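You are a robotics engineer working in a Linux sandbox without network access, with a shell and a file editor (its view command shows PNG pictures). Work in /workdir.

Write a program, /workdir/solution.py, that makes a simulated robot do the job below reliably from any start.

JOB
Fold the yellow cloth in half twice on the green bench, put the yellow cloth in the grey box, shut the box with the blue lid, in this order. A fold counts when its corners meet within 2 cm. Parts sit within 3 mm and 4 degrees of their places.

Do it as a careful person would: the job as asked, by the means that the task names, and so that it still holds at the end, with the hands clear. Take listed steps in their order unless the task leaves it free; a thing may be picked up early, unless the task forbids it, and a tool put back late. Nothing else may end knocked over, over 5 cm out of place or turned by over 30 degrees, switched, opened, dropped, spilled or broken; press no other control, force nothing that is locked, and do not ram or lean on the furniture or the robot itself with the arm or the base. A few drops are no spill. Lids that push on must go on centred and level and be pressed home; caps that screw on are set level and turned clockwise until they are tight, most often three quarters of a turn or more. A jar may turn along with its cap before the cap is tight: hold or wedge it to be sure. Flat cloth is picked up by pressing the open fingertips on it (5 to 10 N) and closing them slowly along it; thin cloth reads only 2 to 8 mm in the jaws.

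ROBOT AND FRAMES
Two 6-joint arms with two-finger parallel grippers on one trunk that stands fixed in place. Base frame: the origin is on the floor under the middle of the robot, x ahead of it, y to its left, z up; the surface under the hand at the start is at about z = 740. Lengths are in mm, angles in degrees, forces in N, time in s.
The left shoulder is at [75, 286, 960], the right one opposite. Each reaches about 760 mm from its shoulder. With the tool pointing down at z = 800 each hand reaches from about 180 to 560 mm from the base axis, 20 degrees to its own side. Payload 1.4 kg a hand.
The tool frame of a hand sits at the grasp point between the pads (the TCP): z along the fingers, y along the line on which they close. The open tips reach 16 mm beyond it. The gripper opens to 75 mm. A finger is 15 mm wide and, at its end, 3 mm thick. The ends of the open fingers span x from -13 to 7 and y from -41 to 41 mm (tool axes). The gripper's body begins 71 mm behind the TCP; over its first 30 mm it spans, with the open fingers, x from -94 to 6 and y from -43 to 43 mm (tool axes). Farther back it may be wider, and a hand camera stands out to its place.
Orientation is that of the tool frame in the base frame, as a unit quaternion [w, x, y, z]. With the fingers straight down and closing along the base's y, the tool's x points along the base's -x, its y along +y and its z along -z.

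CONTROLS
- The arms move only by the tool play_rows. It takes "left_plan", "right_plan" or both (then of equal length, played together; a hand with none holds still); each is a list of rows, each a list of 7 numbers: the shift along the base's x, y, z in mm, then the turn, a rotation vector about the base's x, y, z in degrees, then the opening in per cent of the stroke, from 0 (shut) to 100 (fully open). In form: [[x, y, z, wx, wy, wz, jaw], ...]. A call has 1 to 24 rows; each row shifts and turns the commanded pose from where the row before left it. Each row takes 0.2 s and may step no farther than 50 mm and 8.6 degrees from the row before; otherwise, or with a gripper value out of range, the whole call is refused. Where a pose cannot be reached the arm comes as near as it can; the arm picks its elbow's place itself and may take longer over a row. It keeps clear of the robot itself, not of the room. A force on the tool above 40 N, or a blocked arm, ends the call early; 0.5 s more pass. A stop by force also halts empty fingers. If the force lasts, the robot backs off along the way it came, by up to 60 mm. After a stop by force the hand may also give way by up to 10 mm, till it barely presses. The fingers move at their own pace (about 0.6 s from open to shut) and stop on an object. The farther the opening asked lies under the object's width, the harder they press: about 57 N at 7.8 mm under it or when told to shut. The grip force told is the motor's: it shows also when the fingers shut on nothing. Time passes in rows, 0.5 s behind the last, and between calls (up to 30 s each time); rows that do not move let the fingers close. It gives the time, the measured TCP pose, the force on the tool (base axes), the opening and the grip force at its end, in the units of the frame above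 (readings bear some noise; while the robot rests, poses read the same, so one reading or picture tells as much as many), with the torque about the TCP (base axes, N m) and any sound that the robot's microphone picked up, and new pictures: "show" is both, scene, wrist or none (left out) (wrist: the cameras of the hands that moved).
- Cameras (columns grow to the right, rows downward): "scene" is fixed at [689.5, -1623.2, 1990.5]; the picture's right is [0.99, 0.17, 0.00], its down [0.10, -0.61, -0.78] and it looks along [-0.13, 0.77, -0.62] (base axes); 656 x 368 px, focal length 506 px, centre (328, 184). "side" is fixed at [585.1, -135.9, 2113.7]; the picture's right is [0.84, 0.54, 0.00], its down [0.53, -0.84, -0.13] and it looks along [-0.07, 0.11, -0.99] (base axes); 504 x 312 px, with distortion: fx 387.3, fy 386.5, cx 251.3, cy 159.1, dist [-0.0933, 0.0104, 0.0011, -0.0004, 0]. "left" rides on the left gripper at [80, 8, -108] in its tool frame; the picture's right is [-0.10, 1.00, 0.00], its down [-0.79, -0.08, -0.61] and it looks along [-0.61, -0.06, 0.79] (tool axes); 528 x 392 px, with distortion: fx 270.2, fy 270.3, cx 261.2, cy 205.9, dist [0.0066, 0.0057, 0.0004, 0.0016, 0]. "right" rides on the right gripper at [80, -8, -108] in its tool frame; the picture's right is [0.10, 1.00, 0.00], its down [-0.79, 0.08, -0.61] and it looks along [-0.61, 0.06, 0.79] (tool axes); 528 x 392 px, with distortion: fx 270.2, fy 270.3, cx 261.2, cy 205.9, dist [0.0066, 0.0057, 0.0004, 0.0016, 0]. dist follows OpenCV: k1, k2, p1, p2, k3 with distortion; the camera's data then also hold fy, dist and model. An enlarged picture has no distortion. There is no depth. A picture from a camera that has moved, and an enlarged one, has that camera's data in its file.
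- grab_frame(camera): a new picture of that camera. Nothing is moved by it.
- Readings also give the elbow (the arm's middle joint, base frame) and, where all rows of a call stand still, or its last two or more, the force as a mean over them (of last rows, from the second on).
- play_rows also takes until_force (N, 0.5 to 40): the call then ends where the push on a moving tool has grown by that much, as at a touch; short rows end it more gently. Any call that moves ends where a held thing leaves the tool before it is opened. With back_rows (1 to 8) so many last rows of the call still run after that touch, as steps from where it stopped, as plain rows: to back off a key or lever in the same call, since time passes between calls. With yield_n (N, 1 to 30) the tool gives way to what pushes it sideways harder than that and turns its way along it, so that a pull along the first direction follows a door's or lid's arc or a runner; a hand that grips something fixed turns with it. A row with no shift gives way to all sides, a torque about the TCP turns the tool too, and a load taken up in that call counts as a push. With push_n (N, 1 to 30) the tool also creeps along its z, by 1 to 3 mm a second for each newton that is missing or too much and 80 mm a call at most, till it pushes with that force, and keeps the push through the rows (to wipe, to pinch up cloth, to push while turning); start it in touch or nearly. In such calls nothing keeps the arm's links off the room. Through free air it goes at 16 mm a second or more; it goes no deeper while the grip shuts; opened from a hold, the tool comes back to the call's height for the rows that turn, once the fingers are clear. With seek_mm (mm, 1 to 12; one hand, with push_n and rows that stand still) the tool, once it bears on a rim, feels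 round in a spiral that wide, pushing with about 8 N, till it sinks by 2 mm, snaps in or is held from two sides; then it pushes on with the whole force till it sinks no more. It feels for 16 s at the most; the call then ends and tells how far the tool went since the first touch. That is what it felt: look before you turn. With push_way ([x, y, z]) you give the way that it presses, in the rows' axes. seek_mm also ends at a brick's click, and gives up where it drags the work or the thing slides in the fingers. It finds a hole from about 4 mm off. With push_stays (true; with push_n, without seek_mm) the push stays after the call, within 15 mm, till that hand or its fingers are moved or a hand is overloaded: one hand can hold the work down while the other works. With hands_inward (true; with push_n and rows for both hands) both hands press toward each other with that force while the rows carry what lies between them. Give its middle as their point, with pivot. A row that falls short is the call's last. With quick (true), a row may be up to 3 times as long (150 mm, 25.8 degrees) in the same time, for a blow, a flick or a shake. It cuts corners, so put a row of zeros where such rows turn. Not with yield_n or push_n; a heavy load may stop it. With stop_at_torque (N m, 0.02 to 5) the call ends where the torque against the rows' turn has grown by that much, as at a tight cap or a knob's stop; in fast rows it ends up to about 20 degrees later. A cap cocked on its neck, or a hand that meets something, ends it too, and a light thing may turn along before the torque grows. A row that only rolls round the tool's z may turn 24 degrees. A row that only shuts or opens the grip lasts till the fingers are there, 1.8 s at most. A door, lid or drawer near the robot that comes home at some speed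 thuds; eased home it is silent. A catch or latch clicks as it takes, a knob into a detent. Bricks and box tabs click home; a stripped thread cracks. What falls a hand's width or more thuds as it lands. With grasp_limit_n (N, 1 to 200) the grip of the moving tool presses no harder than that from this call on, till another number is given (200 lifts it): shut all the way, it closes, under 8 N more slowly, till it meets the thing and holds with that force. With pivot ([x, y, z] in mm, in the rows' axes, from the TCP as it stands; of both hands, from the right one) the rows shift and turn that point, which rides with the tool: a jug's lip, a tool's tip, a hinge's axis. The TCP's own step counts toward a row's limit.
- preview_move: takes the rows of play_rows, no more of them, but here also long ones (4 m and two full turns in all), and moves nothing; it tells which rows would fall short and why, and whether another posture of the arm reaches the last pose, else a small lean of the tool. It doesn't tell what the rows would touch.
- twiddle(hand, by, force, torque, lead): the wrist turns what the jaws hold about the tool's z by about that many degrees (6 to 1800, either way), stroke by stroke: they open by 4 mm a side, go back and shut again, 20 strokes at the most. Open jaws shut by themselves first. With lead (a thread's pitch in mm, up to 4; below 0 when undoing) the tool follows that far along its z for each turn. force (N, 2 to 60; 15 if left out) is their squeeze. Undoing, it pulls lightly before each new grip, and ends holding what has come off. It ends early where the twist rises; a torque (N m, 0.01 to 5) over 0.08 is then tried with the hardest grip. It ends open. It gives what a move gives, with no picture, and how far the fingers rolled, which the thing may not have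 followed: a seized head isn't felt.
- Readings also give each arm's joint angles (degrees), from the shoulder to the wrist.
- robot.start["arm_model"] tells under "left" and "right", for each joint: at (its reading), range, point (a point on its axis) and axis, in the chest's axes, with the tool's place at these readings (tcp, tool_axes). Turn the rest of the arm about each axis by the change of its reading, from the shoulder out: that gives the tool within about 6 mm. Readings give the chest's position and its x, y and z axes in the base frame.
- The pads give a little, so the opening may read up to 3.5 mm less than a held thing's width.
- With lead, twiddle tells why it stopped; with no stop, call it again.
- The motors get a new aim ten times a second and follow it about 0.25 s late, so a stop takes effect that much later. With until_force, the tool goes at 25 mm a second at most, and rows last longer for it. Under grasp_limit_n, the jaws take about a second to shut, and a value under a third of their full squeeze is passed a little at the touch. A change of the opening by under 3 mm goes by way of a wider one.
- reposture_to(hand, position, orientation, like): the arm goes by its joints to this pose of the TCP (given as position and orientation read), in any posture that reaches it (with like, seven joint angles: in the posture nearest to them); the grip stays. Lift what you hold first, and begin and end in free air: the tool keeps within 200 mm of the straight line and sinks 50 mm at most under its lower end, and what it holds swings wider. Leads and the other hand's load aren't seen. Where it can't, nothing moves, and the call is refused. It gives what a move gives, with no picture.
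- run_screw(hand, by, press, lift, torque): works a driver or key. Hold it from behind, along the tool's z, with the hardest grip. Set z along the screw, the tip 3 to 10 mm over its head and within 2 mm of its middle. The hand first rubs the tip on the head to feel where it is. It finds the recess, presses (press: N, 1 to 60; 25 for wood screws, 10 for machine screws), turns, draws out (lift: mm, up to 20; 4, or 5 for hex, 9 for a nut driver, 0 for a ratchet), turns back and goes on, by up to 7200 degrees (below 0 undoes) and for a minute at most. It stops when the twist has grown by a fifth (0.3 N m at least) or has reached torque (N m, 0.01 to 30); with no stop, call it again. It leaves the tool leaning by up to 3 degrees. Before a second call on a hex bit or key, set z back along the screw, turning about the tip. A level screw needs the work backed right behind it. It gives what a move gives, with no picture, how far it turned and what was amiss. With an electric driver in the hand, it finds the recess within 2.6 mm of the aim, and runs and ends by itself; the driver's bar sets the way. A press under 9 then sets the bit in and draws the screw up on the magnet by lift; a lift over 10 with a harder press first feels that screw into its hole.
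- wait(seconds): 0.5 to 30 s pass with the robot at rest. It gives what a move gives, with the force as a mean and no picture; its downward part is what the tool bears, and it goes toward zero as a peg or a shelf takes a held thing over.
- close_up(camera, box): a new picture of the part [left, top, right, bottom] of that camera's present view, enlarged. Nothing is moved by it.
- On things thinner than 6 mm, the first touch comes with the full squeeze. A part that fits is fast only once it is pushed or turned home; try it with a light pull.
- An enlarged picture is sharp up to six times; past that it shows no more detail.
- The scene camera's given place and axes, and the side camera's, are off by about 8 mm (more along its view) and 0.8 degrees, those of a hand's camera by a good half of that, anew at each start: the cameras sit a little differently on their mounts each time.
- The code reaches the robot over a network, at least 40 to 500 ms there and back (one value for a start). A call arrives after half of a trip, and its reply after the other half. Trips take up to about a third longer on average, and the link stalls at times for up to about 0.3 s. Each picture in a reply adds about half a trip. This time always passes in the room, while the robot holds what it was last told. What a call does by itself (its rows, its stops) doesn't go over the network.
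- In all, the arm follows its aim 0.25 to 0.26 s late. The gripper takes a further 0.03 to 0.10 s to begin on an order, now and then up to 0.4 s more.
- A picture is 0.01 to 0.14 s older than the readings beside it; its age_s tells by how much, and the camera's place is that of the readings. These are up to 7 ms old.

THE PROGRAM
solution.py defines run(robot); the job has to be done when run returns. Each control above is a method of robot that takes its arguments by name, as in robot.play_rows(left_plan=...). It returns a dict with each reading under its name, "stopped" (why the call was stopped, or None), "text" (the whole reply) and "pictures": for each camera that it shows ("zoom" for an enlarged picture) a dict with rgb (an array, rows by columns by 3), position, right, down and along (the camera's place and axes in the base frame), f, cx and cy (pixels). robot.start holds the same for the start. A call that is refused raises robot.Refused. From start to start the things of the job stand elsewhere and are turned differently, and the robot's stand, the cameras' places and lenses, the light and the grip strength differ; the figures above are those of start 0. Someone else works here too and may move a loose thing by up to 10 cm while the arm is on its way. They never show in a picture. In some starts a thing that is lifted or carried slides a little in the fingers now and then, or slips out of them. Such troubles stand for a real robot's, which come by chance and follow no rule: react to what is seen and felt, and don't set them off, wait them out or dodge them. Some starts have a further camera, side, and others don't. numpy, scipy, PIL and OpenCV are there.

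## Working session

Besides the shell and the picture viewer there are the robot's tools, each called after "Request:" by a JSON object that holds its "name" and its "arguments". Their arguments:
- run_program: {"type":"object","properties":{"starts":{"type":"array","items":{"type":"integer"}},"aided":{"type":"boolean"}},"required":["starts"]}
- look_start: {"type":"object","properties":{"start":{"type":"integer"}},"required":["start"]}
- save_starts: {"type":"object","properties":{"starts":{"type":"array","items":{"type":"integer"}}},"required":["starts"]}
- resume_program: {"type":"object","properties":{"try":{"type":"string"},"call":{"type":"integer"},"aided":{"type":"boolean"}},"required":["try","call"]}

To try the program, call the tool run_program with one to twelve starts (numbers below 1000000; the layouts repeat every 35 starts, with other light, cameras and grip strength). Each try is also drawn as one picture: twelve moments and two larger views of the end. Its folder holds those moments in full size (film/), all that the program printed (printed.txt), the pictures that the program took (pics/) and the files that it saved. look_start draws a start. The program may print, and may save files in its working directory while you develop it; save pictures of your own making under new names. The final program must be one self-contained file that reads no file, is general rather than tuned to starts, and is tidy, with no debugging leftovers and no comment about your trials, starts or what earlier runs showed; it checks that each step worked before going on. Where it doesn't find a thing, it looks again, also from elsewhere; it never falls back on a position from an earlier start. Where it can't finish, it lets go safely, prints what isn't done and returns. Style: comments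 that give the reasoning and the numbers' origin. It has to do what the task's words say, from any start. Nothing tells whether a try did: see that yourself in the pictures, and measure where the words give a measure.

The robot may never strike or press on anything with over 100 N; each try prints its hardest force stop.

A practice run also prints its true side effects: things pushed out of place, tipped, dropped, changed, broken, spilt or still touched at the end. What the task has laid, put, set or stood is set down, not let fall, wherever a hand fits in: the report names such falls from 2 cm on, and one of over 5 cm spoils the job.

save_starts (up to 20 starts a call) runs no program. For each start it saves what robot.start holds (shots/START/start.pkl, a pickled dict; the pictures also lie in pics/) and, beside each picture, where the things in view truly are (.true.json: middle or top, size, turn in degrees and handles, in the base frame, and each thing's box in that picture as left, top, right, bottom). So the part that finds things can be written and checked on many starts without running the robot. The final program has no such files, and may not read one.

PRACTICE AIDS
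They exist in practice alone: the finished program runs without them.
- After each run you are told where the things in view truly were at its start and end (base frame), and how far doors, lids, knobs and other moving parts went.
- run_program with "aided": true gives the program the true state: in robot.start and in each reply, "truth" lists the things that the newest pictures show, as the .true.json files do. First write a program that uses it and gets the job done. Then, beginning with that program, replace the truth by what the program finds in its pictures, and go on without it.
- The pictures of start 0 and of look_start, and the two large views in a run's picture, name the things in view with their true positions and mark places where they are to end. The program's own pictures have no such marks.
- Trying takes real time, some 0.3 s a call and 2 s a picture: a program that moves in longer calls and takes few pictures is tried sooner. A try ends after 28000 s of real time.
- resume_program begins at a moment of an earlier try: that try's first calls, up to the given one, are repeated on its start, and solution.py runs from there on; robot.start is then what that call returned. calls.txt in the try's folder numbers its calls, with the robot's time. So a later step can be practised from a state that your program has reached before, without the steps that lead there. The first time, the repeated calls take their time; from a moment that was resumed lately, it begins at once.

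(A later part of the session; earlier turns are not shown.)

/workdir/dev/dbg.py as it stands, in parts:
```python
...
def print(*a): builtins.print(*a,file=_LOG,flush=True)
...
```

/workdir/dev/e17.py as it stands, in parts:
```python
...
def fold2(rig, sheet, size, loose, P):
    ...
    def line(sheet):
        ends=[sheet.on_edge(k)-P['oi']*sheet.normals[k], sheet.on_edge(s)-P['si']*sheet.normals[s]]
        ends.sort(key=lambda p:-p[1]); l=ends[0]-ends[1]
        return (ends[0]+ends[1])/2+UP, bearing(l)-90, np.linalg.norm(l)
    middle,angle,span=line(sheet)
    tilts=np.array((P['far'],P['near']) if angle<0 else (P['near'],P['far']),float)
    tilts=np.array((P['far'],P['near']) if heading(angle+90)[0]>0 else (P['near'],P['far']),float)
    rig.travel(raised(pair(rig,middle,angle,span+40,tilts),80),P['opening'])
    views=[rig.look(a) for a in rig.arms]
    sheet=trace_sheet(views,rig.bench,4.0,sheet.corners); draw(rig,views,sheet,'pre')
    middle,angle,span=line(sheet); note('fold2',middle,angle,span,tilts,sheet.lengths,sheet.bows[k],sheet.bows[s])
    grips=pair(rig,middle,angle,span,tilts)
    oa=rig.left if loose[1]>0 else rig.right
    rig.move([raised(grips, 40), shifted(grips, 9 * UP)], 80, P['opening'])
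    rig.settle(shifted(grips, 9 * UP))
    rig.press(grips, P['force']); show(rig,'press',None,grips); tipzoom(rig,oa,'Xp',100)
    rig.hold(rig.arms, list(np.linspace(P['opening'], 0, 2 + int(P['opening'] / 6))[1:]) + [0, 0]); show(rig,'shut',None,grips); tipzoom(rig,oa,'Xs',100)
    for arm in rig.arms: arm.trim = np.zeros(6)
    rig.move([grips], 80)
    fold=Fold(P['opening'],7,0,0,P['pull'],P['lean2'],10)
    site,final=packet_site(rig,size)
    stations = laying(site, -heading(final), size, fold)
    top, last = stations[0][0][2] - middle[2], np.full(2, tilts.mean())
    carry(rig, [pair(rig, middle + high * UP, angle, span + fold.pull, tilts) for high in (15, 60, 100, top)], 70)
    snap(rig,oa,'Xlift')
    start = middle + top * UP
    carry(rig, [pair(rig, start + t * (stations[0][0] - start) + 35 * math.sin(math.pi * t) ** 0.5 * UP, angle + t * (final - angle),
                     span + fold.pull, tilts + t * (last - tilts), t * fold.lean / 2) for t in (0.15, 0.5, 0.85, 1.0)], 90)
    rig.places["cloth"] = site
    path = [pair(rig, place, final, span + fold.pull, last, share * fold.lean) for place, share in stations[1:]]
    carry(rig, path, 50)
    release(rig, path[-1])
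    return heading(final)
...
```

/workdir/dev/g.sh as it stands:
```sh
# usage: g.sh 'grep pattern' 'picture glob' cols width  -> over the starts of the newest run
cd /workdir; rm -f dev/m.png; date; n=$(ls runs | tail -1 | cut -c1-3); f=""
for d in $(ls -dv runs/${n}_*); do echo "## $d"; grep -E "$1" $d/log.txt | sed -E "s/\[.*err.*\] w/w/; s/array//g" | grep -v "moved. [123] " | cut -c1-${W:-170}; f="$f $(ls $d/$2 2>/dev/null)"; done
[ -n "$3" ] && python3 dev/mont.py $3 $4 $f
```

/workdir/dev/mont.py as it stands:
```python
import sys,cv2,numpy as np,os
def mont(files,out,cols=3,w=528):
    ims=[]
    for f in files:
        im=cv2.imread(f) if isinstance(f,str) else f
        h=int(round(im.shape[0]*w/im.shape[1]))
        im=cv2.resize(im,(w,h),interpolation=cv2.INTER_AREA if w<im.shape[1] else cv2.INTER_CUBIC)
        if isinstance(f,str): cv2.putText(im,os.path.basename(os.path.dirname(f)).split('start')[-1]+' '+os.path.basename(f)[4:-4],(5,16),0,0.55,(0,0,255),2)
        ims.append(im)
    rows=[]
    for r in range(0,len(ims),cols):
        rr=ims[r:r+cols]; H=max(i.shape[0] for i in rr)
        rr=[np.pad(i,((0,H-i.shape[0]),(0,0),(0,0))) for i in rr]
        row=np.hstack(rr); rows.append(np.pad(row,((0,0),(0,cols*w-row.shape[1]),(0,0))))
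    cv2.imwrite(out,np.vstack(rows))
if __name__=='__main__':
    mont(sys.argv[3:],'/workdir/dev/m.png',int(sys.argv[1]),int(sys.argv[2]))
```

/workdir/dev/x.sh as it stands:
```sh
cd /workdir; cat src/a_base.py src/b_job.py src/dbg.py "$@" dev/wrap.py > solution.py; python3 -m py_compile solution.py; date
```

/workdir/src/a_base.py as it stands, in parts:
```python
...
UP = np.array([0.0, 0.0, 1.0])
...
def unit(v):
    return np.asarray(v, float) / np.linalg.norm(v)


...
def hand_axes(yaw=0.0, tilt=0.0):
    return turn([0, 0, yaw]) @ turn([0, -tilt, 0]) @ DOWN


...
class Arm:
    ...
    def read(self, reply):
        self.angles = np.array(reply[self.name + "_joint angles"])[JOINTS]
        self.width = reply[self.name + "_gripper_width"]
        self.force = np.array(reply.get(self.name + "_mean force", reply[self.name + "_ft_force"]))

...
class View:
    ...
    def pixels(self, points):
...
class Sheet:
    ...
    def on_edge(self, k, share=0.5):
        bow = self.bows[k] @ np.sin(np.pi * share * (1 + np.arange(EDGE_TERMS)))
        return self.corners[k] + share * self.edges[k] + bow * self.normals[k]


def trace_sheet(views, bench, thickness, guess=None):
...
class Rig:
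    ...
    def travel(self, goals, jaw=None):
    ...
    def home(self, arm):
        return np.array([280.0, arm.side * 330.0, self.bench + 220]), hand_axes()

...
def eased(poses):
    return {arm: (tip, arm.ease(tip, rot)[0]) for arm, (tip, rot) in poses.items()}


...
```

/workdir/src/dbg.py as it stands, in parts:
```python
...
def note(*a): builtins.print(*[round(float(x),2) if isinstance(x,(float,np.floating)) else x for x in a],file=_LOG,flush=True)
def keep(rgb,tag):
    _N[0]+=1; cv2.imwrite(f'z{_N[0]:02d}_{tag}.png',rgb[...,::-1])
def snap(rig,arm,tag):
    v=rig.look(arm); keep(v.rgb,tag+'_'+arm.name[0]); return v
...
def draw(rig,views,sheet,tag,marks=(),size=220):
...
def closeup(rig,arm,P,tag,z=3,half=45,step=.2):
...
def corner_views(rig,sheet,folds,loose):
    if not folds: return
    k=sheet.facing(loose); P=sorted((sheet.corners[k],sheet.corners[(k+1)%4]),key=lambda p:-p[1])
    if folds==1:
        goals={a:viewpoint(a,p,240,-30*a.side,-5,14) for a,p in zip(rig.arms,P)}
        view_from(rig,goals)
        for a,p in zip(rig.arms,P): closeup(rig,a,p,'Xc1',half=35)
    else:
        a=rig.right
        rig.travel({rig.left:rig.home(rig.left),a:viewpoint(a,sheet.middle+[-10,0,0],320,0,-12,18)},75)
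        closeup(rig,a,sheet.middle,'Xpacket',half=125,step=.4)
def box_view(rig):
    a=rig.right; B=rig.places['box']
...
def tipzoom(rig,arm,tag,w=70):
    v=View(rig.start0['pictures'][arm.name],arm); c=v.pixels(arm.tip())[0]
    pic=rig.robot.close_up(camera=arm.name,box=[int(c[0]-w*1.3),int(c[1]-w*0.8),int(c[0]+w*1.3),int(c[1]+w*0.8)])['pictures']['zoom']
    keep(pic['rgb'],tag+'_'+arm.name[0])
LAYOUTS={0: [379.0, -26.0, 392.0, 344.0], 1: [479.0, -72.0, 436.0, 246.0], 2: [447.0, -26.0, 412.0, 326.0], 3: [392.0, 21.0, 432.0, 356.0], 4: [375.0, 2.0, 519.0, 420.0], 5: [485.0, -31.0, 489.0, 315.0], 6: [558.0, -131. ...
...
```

View /workdir/dev/m.png

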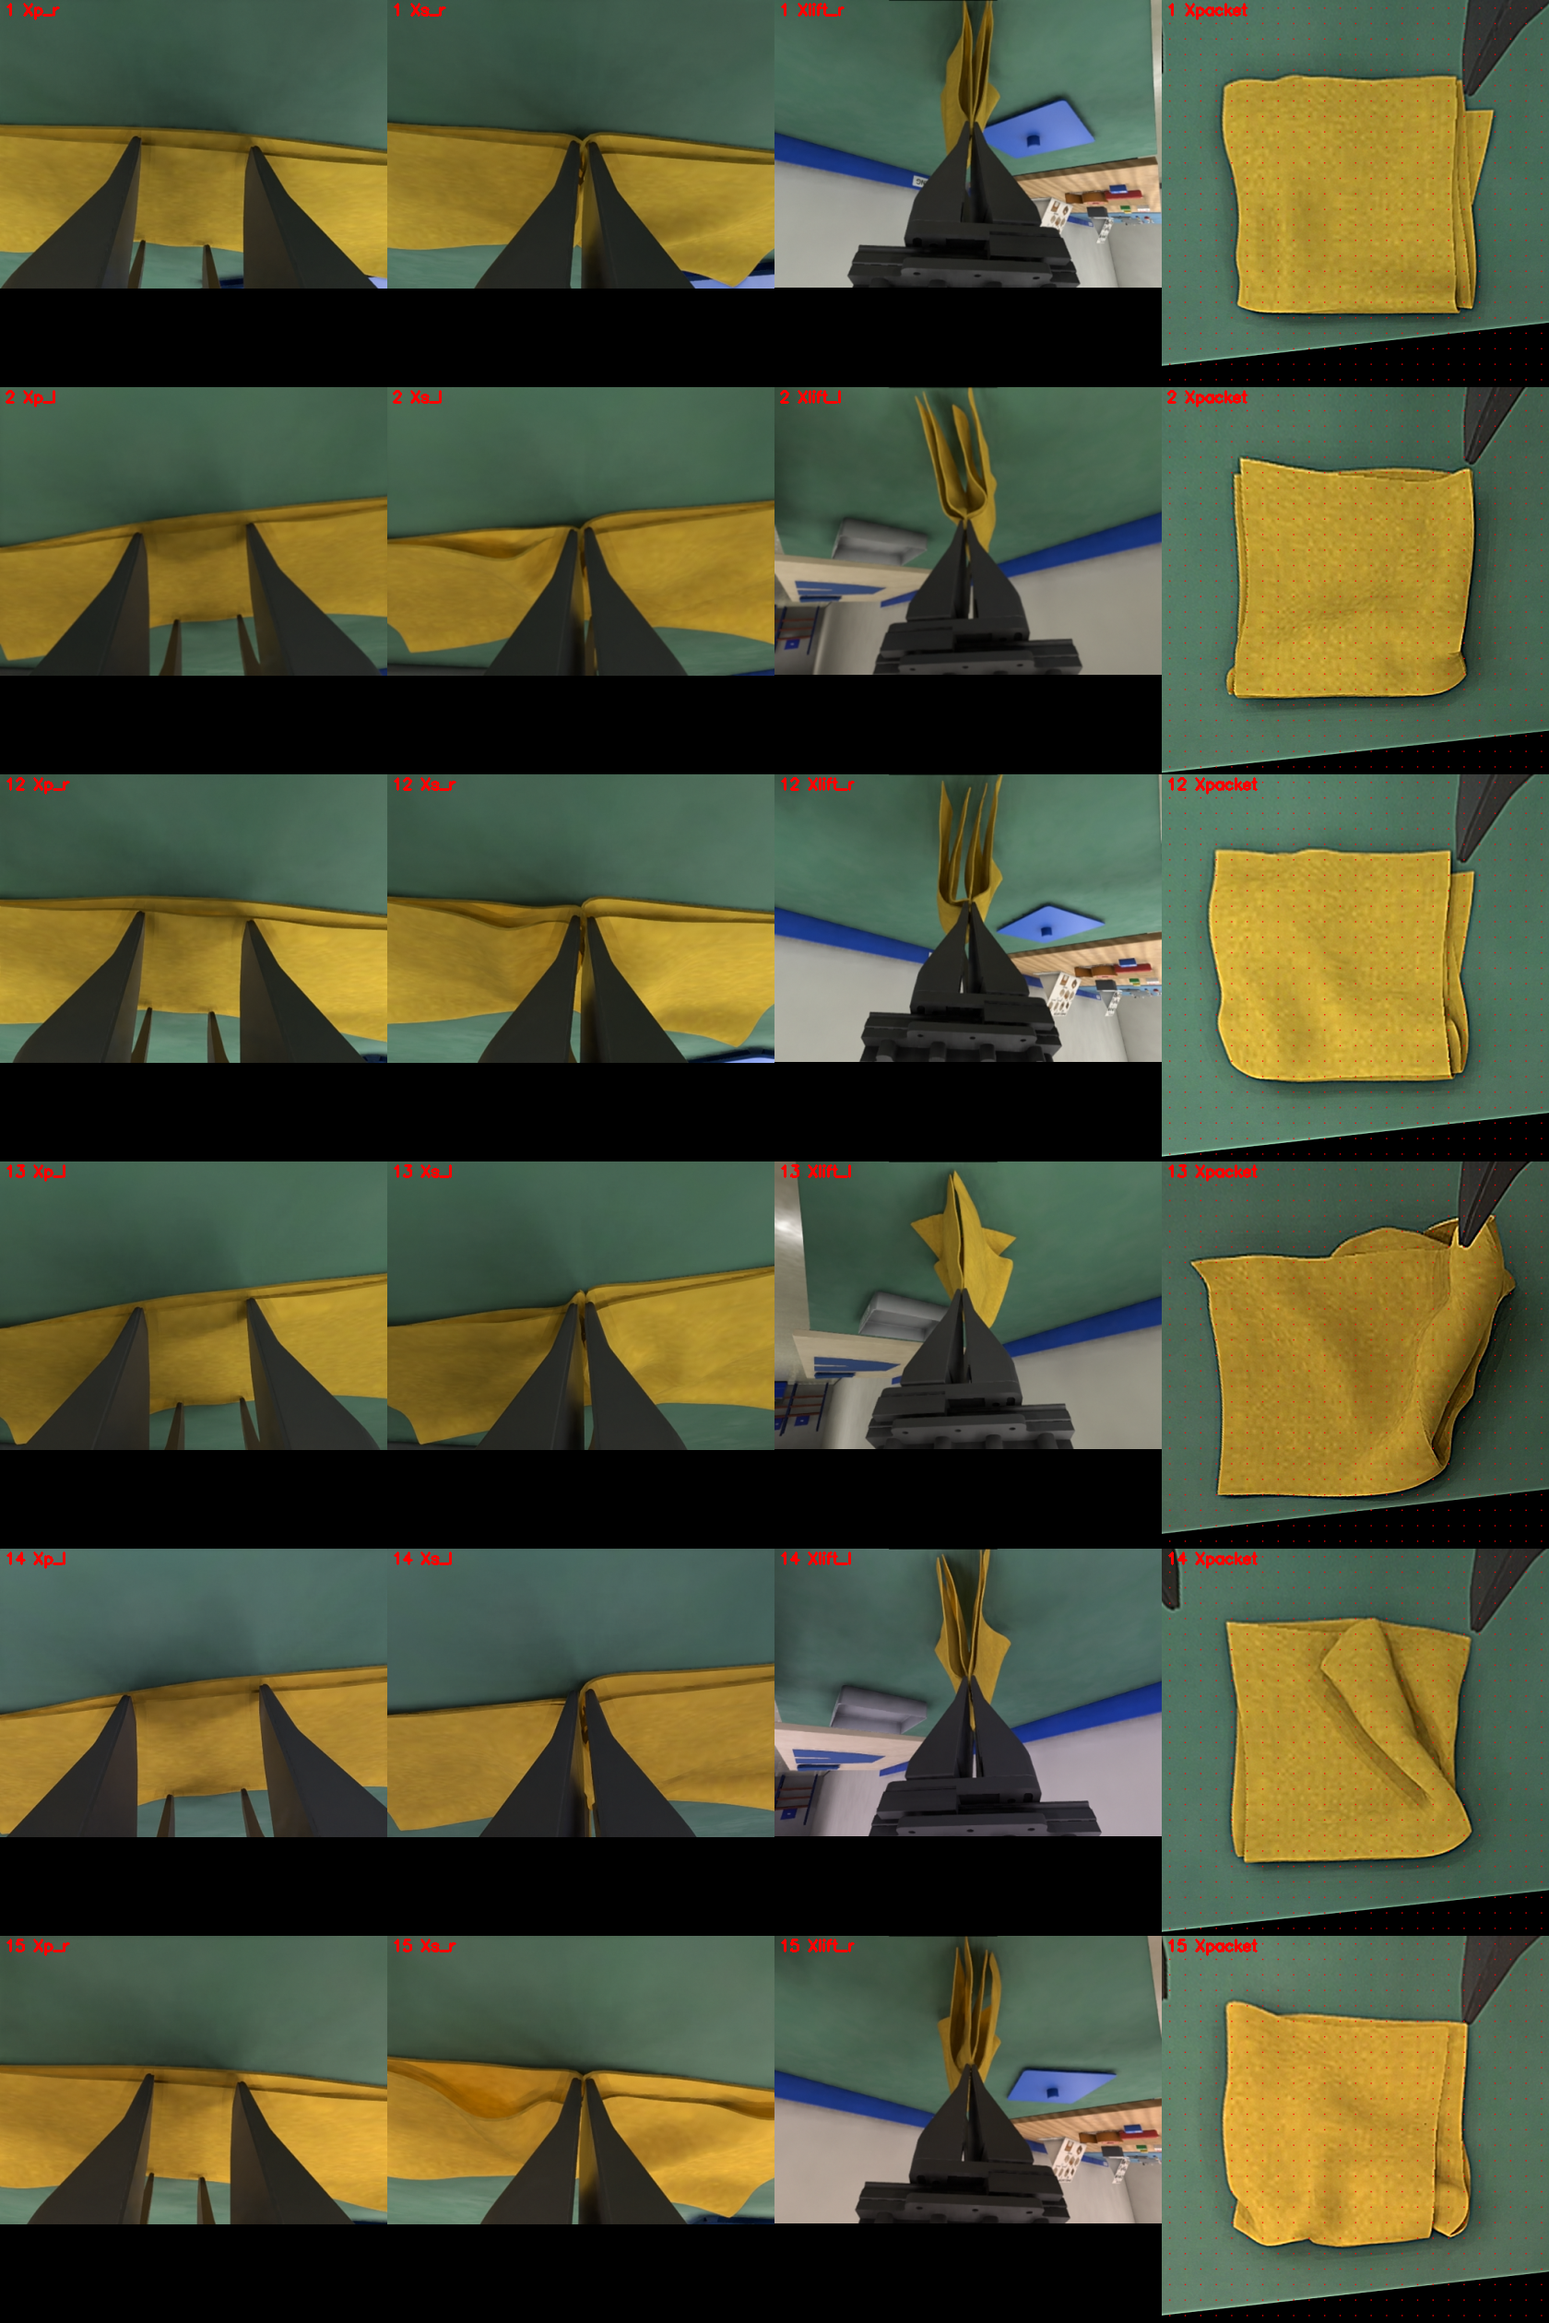

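```bash
cd /workdir && python3 dev/mont.py 4 400 runs/031_start{1,13,14}/z0[1-4]*.png; ls runs/031_start1; python3 -c "
import cv2;print(cv2.imread('dev/m.png').shape)"
```

```text
calls.txt
film
film.png
log.txt
pics
printed.txt
s1_39.ck
s2_63.ck
solution.py
z01_inspect_l.png
z02_inspect_r.png
z03_pre_l.png
z04_pre_r.png
z05_Xp_r.png
z06_Xs_r.png
z07_Xlift_r.png
z08_inspect_l.png
z09_inspect_r.png
z10_Xpacket.png
(1200, 1600, 3)
```

View /workdir/dev/m.png

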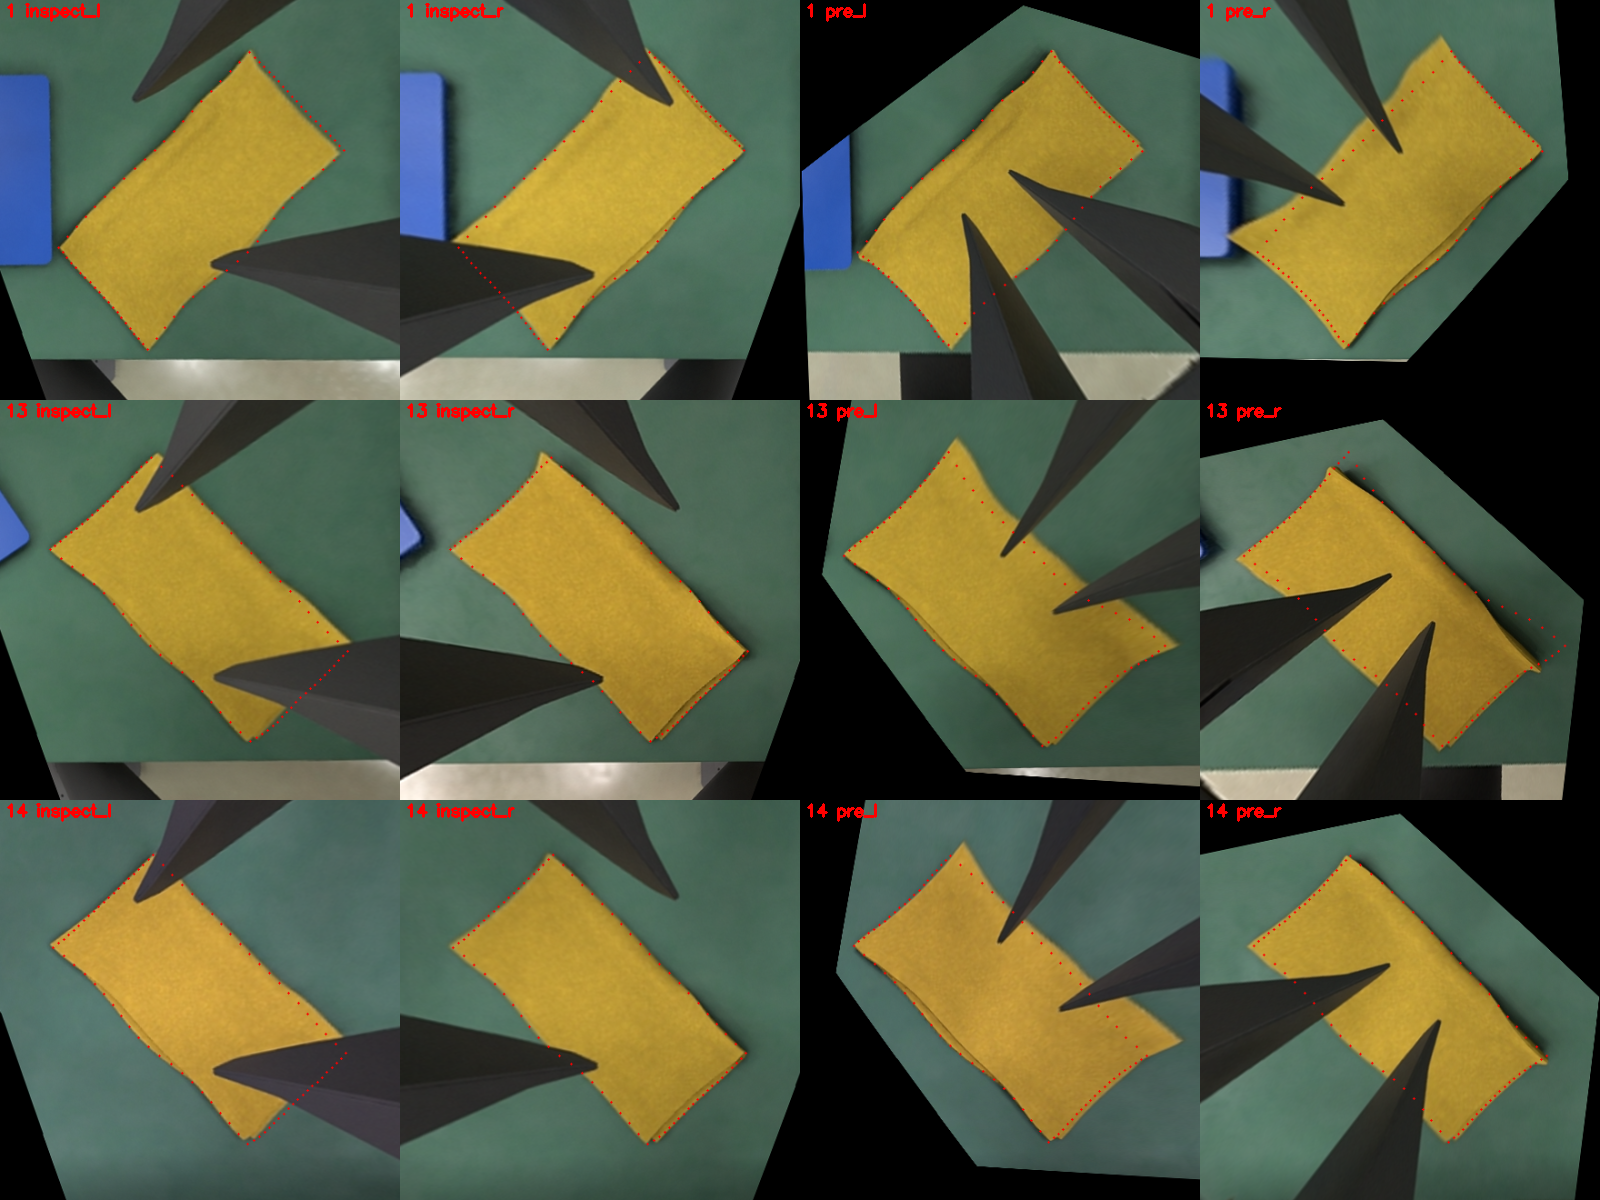

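```bash
cd /workdir && python3 - <<'EOF'
s=open('dev/e17.py').read()
s=s.replace("""        ends=[sheet.on_edge(k)-P['oi']*sheet.normals[k], sheet.on_edge(s)-P['si']*sheet.normals[s]]
""","""        n=unit(sheet.normals[k]-sheet.normals[s]); along=np.cross(UP,n)
        centre=(sheet.on_edge((k+1)%4)+sheet.on_edge((k+3)%4))/2
        edge=sheet.on_edge(k); edge=edge+along*((centre-edge)@along)
        ends=[edge-P['oi']*n, edge-P['width']*n]
""")
s=s.replace("""    sheet=trace_sheet(views,rig.bench,4.0,sheet.corners); draw(rig,views,sheet,'pre')
""","""    again=trace_sheet([views[0 if loose[1]>0 else 1]],rig.bench,4.0,sheet.corners); note('edge again',(again.on_edge(k)-sheet.on_edge(k))@sheet.normals[k], 'width',(sheet.on_edge(k)-sheet.on_edge(s))@sheet.normals[k])
""")
s=s.replace("""    oa=rig.left if loose[1]>0 else rig.right
""","""    oa,sa=rig.arms if loose[1]>0 else rig.arms[::-1]
""")
s=s.replace("tipzoom(rig,oa,'Xp',100)","tipzoom(rig,sa,'Xp',100)").replace("tipzoom(rig,oa,'Xs',100)","tipzoom(rig,sa,'Xs',100)")
s=s.replace("snap(rig,oa,'Xlift')","tipzoom(rig,oa,'Xlift',150); tipzoom(rig,sa,'Xlift',150)")
s=s.replace("si=10,","width=143,")
s=s[:s.index("VAR={")]+"VAR={1:dict(width=141),2:dict(width=147),12:dict(width=147),13:dict(width=141),14:dict(width=152),15:dict(width=152)}\n"+s[s.index("def run"):]
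open('dev/e17.py','w').write(s)
s=open('src/dbg.py').read()
s=s.replace("""        closeup(rig,a,sheet.middle,'Xpacket',half=125,step=.4)
""","""        closeup(rig,a,sheet.middle,'Xpacket',half=110,step=.4)
        side=getattr(rig,'open_side',None)
        if side:
            a=rig.left if side>0 else rig.right; C=max(sheet.corners,key=lambda p:p[0]+side*p[1])
            rig.travel({rig.right:rig.home(rig.right)})
            rig.travel(eased({a:(C+[-35,-25*side,75],hand_axes(-75*side,15))}),75)
            v=View(rig.start0['pictures'][a.name],a); c=v.pixels(C)[0]; r=45*v.focal/np.linalg.norm(C-v.place)
            pic=rig.robot.close_up(camera=a.name,box=[int(max(0,c[0]-r)),int(max(0,c[1]-r)),int(min(528,c[0]+r)),int(min(392,c[1]+r))])['pictures']['zoom']
            im=pic['rgb'].copy(); w=View(pic,a)
            for p in w.pixels([C+[i,j,4] for i in range(-40,41,10) for j in range(-40,41,10)]): cv2.circle(im,(int(p[0]),int(p[1])),2,(255,0,0),-1)
            keep(im[::-1,::-1],'Xside')
""")
s=s.replace("box=[int(c[0]-w*1.3),int(c[1]-w*0.8),int(c[0]+w*1.3),int(c[1]+w*0.8)]","box=[int(c[0]-w*1.1),int(max(0,c[1]-w*1.2)),int(c[0]+w*1.1),int(min(392,c[1]+w*0.7))]").replace("keep(pic['rgb'],tag+'_'+arm.name[0])","keep(pic['rgb'][::-1,::-1],tag+'_'+arm.name[0])")
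open('src/dbg.py','w').write(s)
s=open('dev/e17.py').read()
s=s.replace("    oa,sa=","    rig.open_side=np.sign(loose[1])\n    oa,sa=")
open('dev/e17.py','w').write(s)
EOF
cat dev/mont.py; bash dev/x.sh dev/e17.py
```

```text
import sys,cv2,numpy as np,os
def mont(files,out,cols=3,w=528):
    ims=[]
    for f in files:
        im=cv2.imread(f) if isinstance(f,str) else f
        h=int(round(im.shape[0]*w/im.shape[1]))
        im=cv2.resize(im,(w,h),interpolation=cv2.INTER_AREA if w<im.shape[1] else cv2.INTER_CUBIC)
        if isinstance(f,str): cv2.putText(im,os.path.basename(os.path.dirname(f)).split('start')[-1]+' '+os.path.basename(f)[4:-4],(5,16),0,0.55,(0,0,255),2)
        ims.append(im)
    rows=[]
    for r in range(0,len(ims),cols):
        rr=ims[r:r+cols]; H=max(i.shape[0] for i in rr)
        rr=[np.pad(i,((0,H-i.shape[0]),(0,0),(0,0))) for i in rr]
        row=np.hstack(rr); rows.append(np.pad(row,((0,0),(0,cols*w-row.shape[1]),(0,0))))
    cv2.imwrite(out,np.vstack(rows))
if __name__=='__main__':
    mont(sys.argv[3:],'/workdir/dev/m.png',int(sys.argv[1]),int(sys.argv[2]))
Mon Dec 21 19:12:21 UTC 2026
```

Request:
{"name": "run_program", "arguments": {"starts": [1,2,12,13,14,15], "aided": true}}

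```text
start 1: the program ran to its end; ended at 117 s after 69 calls; force stops 0; side effects: none; picture: runs/032_start1/film.png
truly, at the start (base frame, mm): yellow cloth middle [479.0, -72.0, 741.0]; green bench top [599.0, -50.0, 740.0], turned -90.0 degrees; box top [450.0, -370.0, 744.0], turned -90.0 degrees; blue lid middle [436.0, 246.0, 758.0], turned 1.0 degrees; grey box middle [450.0, -370.0, 762.0], turned -90.0 degrees
truly, at the end (base frame, mm): yellow cloth middle [441.0, -26.0, 749.0]; green bench top [599.0, -50.0, 740.0], turned -90.0 degrees; box top [450.0, -370.0, 744.0], turned -90.0 degrees; blue lid middle [436.0, 247.0, 758.0], turned 1.0 degrees; grey box middle [450.0, -370.0, 762.0], turned -90.0 degrees

start 2: the program ran to its end; ended at 105 s after 69 calls; force stops 0; side effects: none; picture: runs/032_start2/film.png
truly, at the start (base frame, mm): yellow cloth middle [447.0, -26.0, 741.0]; green bench top [549.0, -50.0, 740.0], turned -90.0 degrees; box top [400.0, -370.0, 744.0], turned -90.0 degrees; blue lid middle [412.0, 326.0, 758.0], turned -103.0 degrees; grey box middle [400.0, -370.0, 762.0], turned -90.0 degrees
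truly, at the end (base frame, mm): yellow cloth middle [435.0, 7.0, 746.0]; green bench top [549.0, -50.0, 740.0], turned -90.0 degrees; box top [400.0, -370.0, 744.0], turned -90.0 degrees; blue lid middle [412.0, 326.0, 758.0], turned -103.0 degrees; grey box middle [400.0, -370.0, 762.0], turned -90.0 degrees

start 12: the program ran to its end; ended at 120 s after 69 calls; force stops 0; side effects: none; picture: runs/032_start12/film.png
truly, at the start (base frame, mm): yellow cloth middle [458.0, -19.0, 741.0]; green bench top [599.0, 0.0, 740.0], turned -90.0 degrees; box top [450.0, -320.0, 744.0], turned -90.0 degrees; blue lid middle [472.0, 371.0, 758.0], turned 111.0 degrees; grey box middle [450.0, -320.0, 762.0], turned -90.0 degrees
truly, at the end (base frame, mm): yellow cloth middle [447.0, 15.0, 748.0]; green bench top [599.0, 0.0, 740.0], turned -90.0 degrees; box top [450.0, -320.0, 744.0], turned -90.0 degrees; blue lid middle [472.0, 371.0, 758.0], turned 111.0 degrees; grey box middle [450.0, -320.0, 762.0], turned -90.0 degrees

start 13: the program ran to its end; ended at 118 s after 70 calls; force stops 0; side effects: none; picture: runs/032_start13/film.png
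truly, at the start (base frame, mm): yellow cloth middle [426.0, -17.0, 741.0]; green bench top [599.0, 0.0, 740.0], turned -90.0 degrees; box top [450.0, -320.0, 744.0], turned -90.0 degrees; blue lid middle [504.0, 355.0, 758.0], turned 124.0 degrees; grey box middle [450.0, -320.0, 762.0], turned -90.0 degrees
truly, at the end (base frame, mm): yellow cloth middle [445.0, 13.0, 745.0]; green bench top [599.0, 0.0, 740.0], turned -90.0 degrees; box top [450.0, -320.0, 744.0], turned -90.0 degrees; blue lid middle [504.0, 355.0, 758.0], turned 124.0 degrees; grey box middle [450.0, -320.0, 762.0], turned -90.0 degrees

start 14: the program ran to its end; ended at 108 s after 67 calls; force stops 0; side effects: none; picture: runs/032_start14/film.png
truly, at the start (base frame, mm): yellow cloth middle [416.0, -40.0, 741.0]; green bench top [549.0, -50.0, 740.0], turned -90.0 degrees; box top [400.0, -370.0, 744.0], turned -90.0 degrees; blue lid middle [440.0, 389.0, 758.0], turned -97.0 degrees; grey box middle [400.0, -370.0, 762.0], turned -90.0 degrees
truly, at the end (base frame, mm): yellow cloth middle [444.0, -30.0, 744.0]; green bench top [549.0, -50.0, 740.0], turned -90.0 degrees; box top [400.0, -370.0, 744.0], turned -90.0 degrees; blue lid middle [440.0, 389.0, 758.0], turned -97.0 degrees; grey box middle [400.0, -370.0, 762.0], turned -90.0 degrees

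start 15: the program ran to its end; ended at 129 s after 69 calls; force stops 0; side effects: none; picture: runs/032_start15/film.png
truly, at the start (base frame, mm): yellow cloth middle [434.0, -15.0, 741.0]; green bench top [599.0, 0.0, 740.0], turned -90.0 degrees; box top [450.0, -320.0, 744.0], turned -90.0 degrees; blue lid middle [448.0, 346.0, 758.0], turned -45.0 degrees; grey box middle [450.0, -320.0, 762.0], turned -90.0 degrees
truly, at the end (base frame, mm): yellow cloth middle [446.0, 14.0, 751.0]; green bench top [599.0, 0.0, 740.0], turned -90.0 degrees; box top [450.0, -320.0, 744.0], turned -90.0 degrees; blue lid middle [448.0, 346.0, 758.0], turned -45.0 degrees; grey box middle [450.0, -320.0, 762.0], turned -90.0 degrees
```

```bash
cd /workdir && bash dev/g.sh 'VAR|again|fold2|shut|TROUBLE|STOP' 'z*X*.png' 6 320
```

```text
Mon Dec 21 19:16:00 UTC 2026
## runs/032_start1
VAR {'width': 141}
shut l 39.3 w 1.8
shut r 39.3 w 2.2
edge again -1.16 width 151.75
fold2 [407.4 -22.9 740.4] -45.23 135.0 [10. 30.] [146.9 299.1 148.2 308. ] [-2.7 -0.2 -3.3 -0.4  1.8] [ 3.6 -1.2  1.  -0.2 -0.5]
shut l 84.9 w 3.3
shut r 84.9 w 2.3
## runs/032_start2
VAR {'width': 147}
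shut l 34.4 w 2.0
shut r 34.4 w 2.2
edge again -3.12 width 150.43
fold2 [411.2  23.2 741.3] 44.26 141.0 [30. 10.] [146.6 301.3 150.3 304.5] [-1.7  0.1 -3.3 -0.9  0.9] [ 0.5  0.   0.2 -0.2 -0.7]
shut l 74.9 w 5.3
shut r 74.9 w 1.9
## runs/032_start12
VAR {'width': 147}
shut l 42.1 w 1.9
shut r 42.1 w 2.0
edge again -1.26 width 150.86
fold2 [407.  -20.9 741.6] -47.0 141.0 [10. 30.] [147.9 297.6 147.2 304.6] [-1.   0.3 -3.7 -0.5  1.3] [ 0.9 -1.3  1.1 -0.4 -0.3]
shut l 84.4 w 4.4
shut r 84.4 w 3.3
## runs/032_start13
VAR {'width': 141}
shut l 41.5 w 2.0
shut r 41.5 w 2.2
edge again -1.35 width 151.0
fold2 [407.1  27.4 741.3] 45.84 135.0 [30. 10.] [146.2 301.5 152.7 304.3] [-2.9 -0.7 -3.2 -1.   1.1] [ 1.2 -0.2  0.  -0.1 -0.7]
shut l 84.5 w 3.8
shut r 84.5 w 4.8
## runs/032_start14
VAR {'width': 152}
shut l 37.1 w 2.1
shut r 37.1 w 2.1
edge again -1.13 width 151.0
fold2 [413.6  24.1 740.8] 43.92 146.0 [30. 10.] [147.  300.7 151.2 307.9] [-0.6  0.9 -3.1 -1.1  0.8] [-0.6  0.7 -0.1  0.  -0.6]
shut l 76.7 w 5.6
shut r 76.7 w 2.3
## runs/032_start15
VAR {'width': 152}
shut l 48.5 w 2.0
shut r 48.5 w 2.1
edge again -1.29 width 150.53
fold2 [409.2 -21.4 741. ] -45.88 146.0 [10. 30.] [149.8 300.4 147.2 306. ] [-2.4 -0.6 -4.2 -0.2  1.2] [ 0.7 -1.7  1.2 -0.1 -0.2]
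shut l 93.7 w 2.2
shut r 93.7 w 1.3
```

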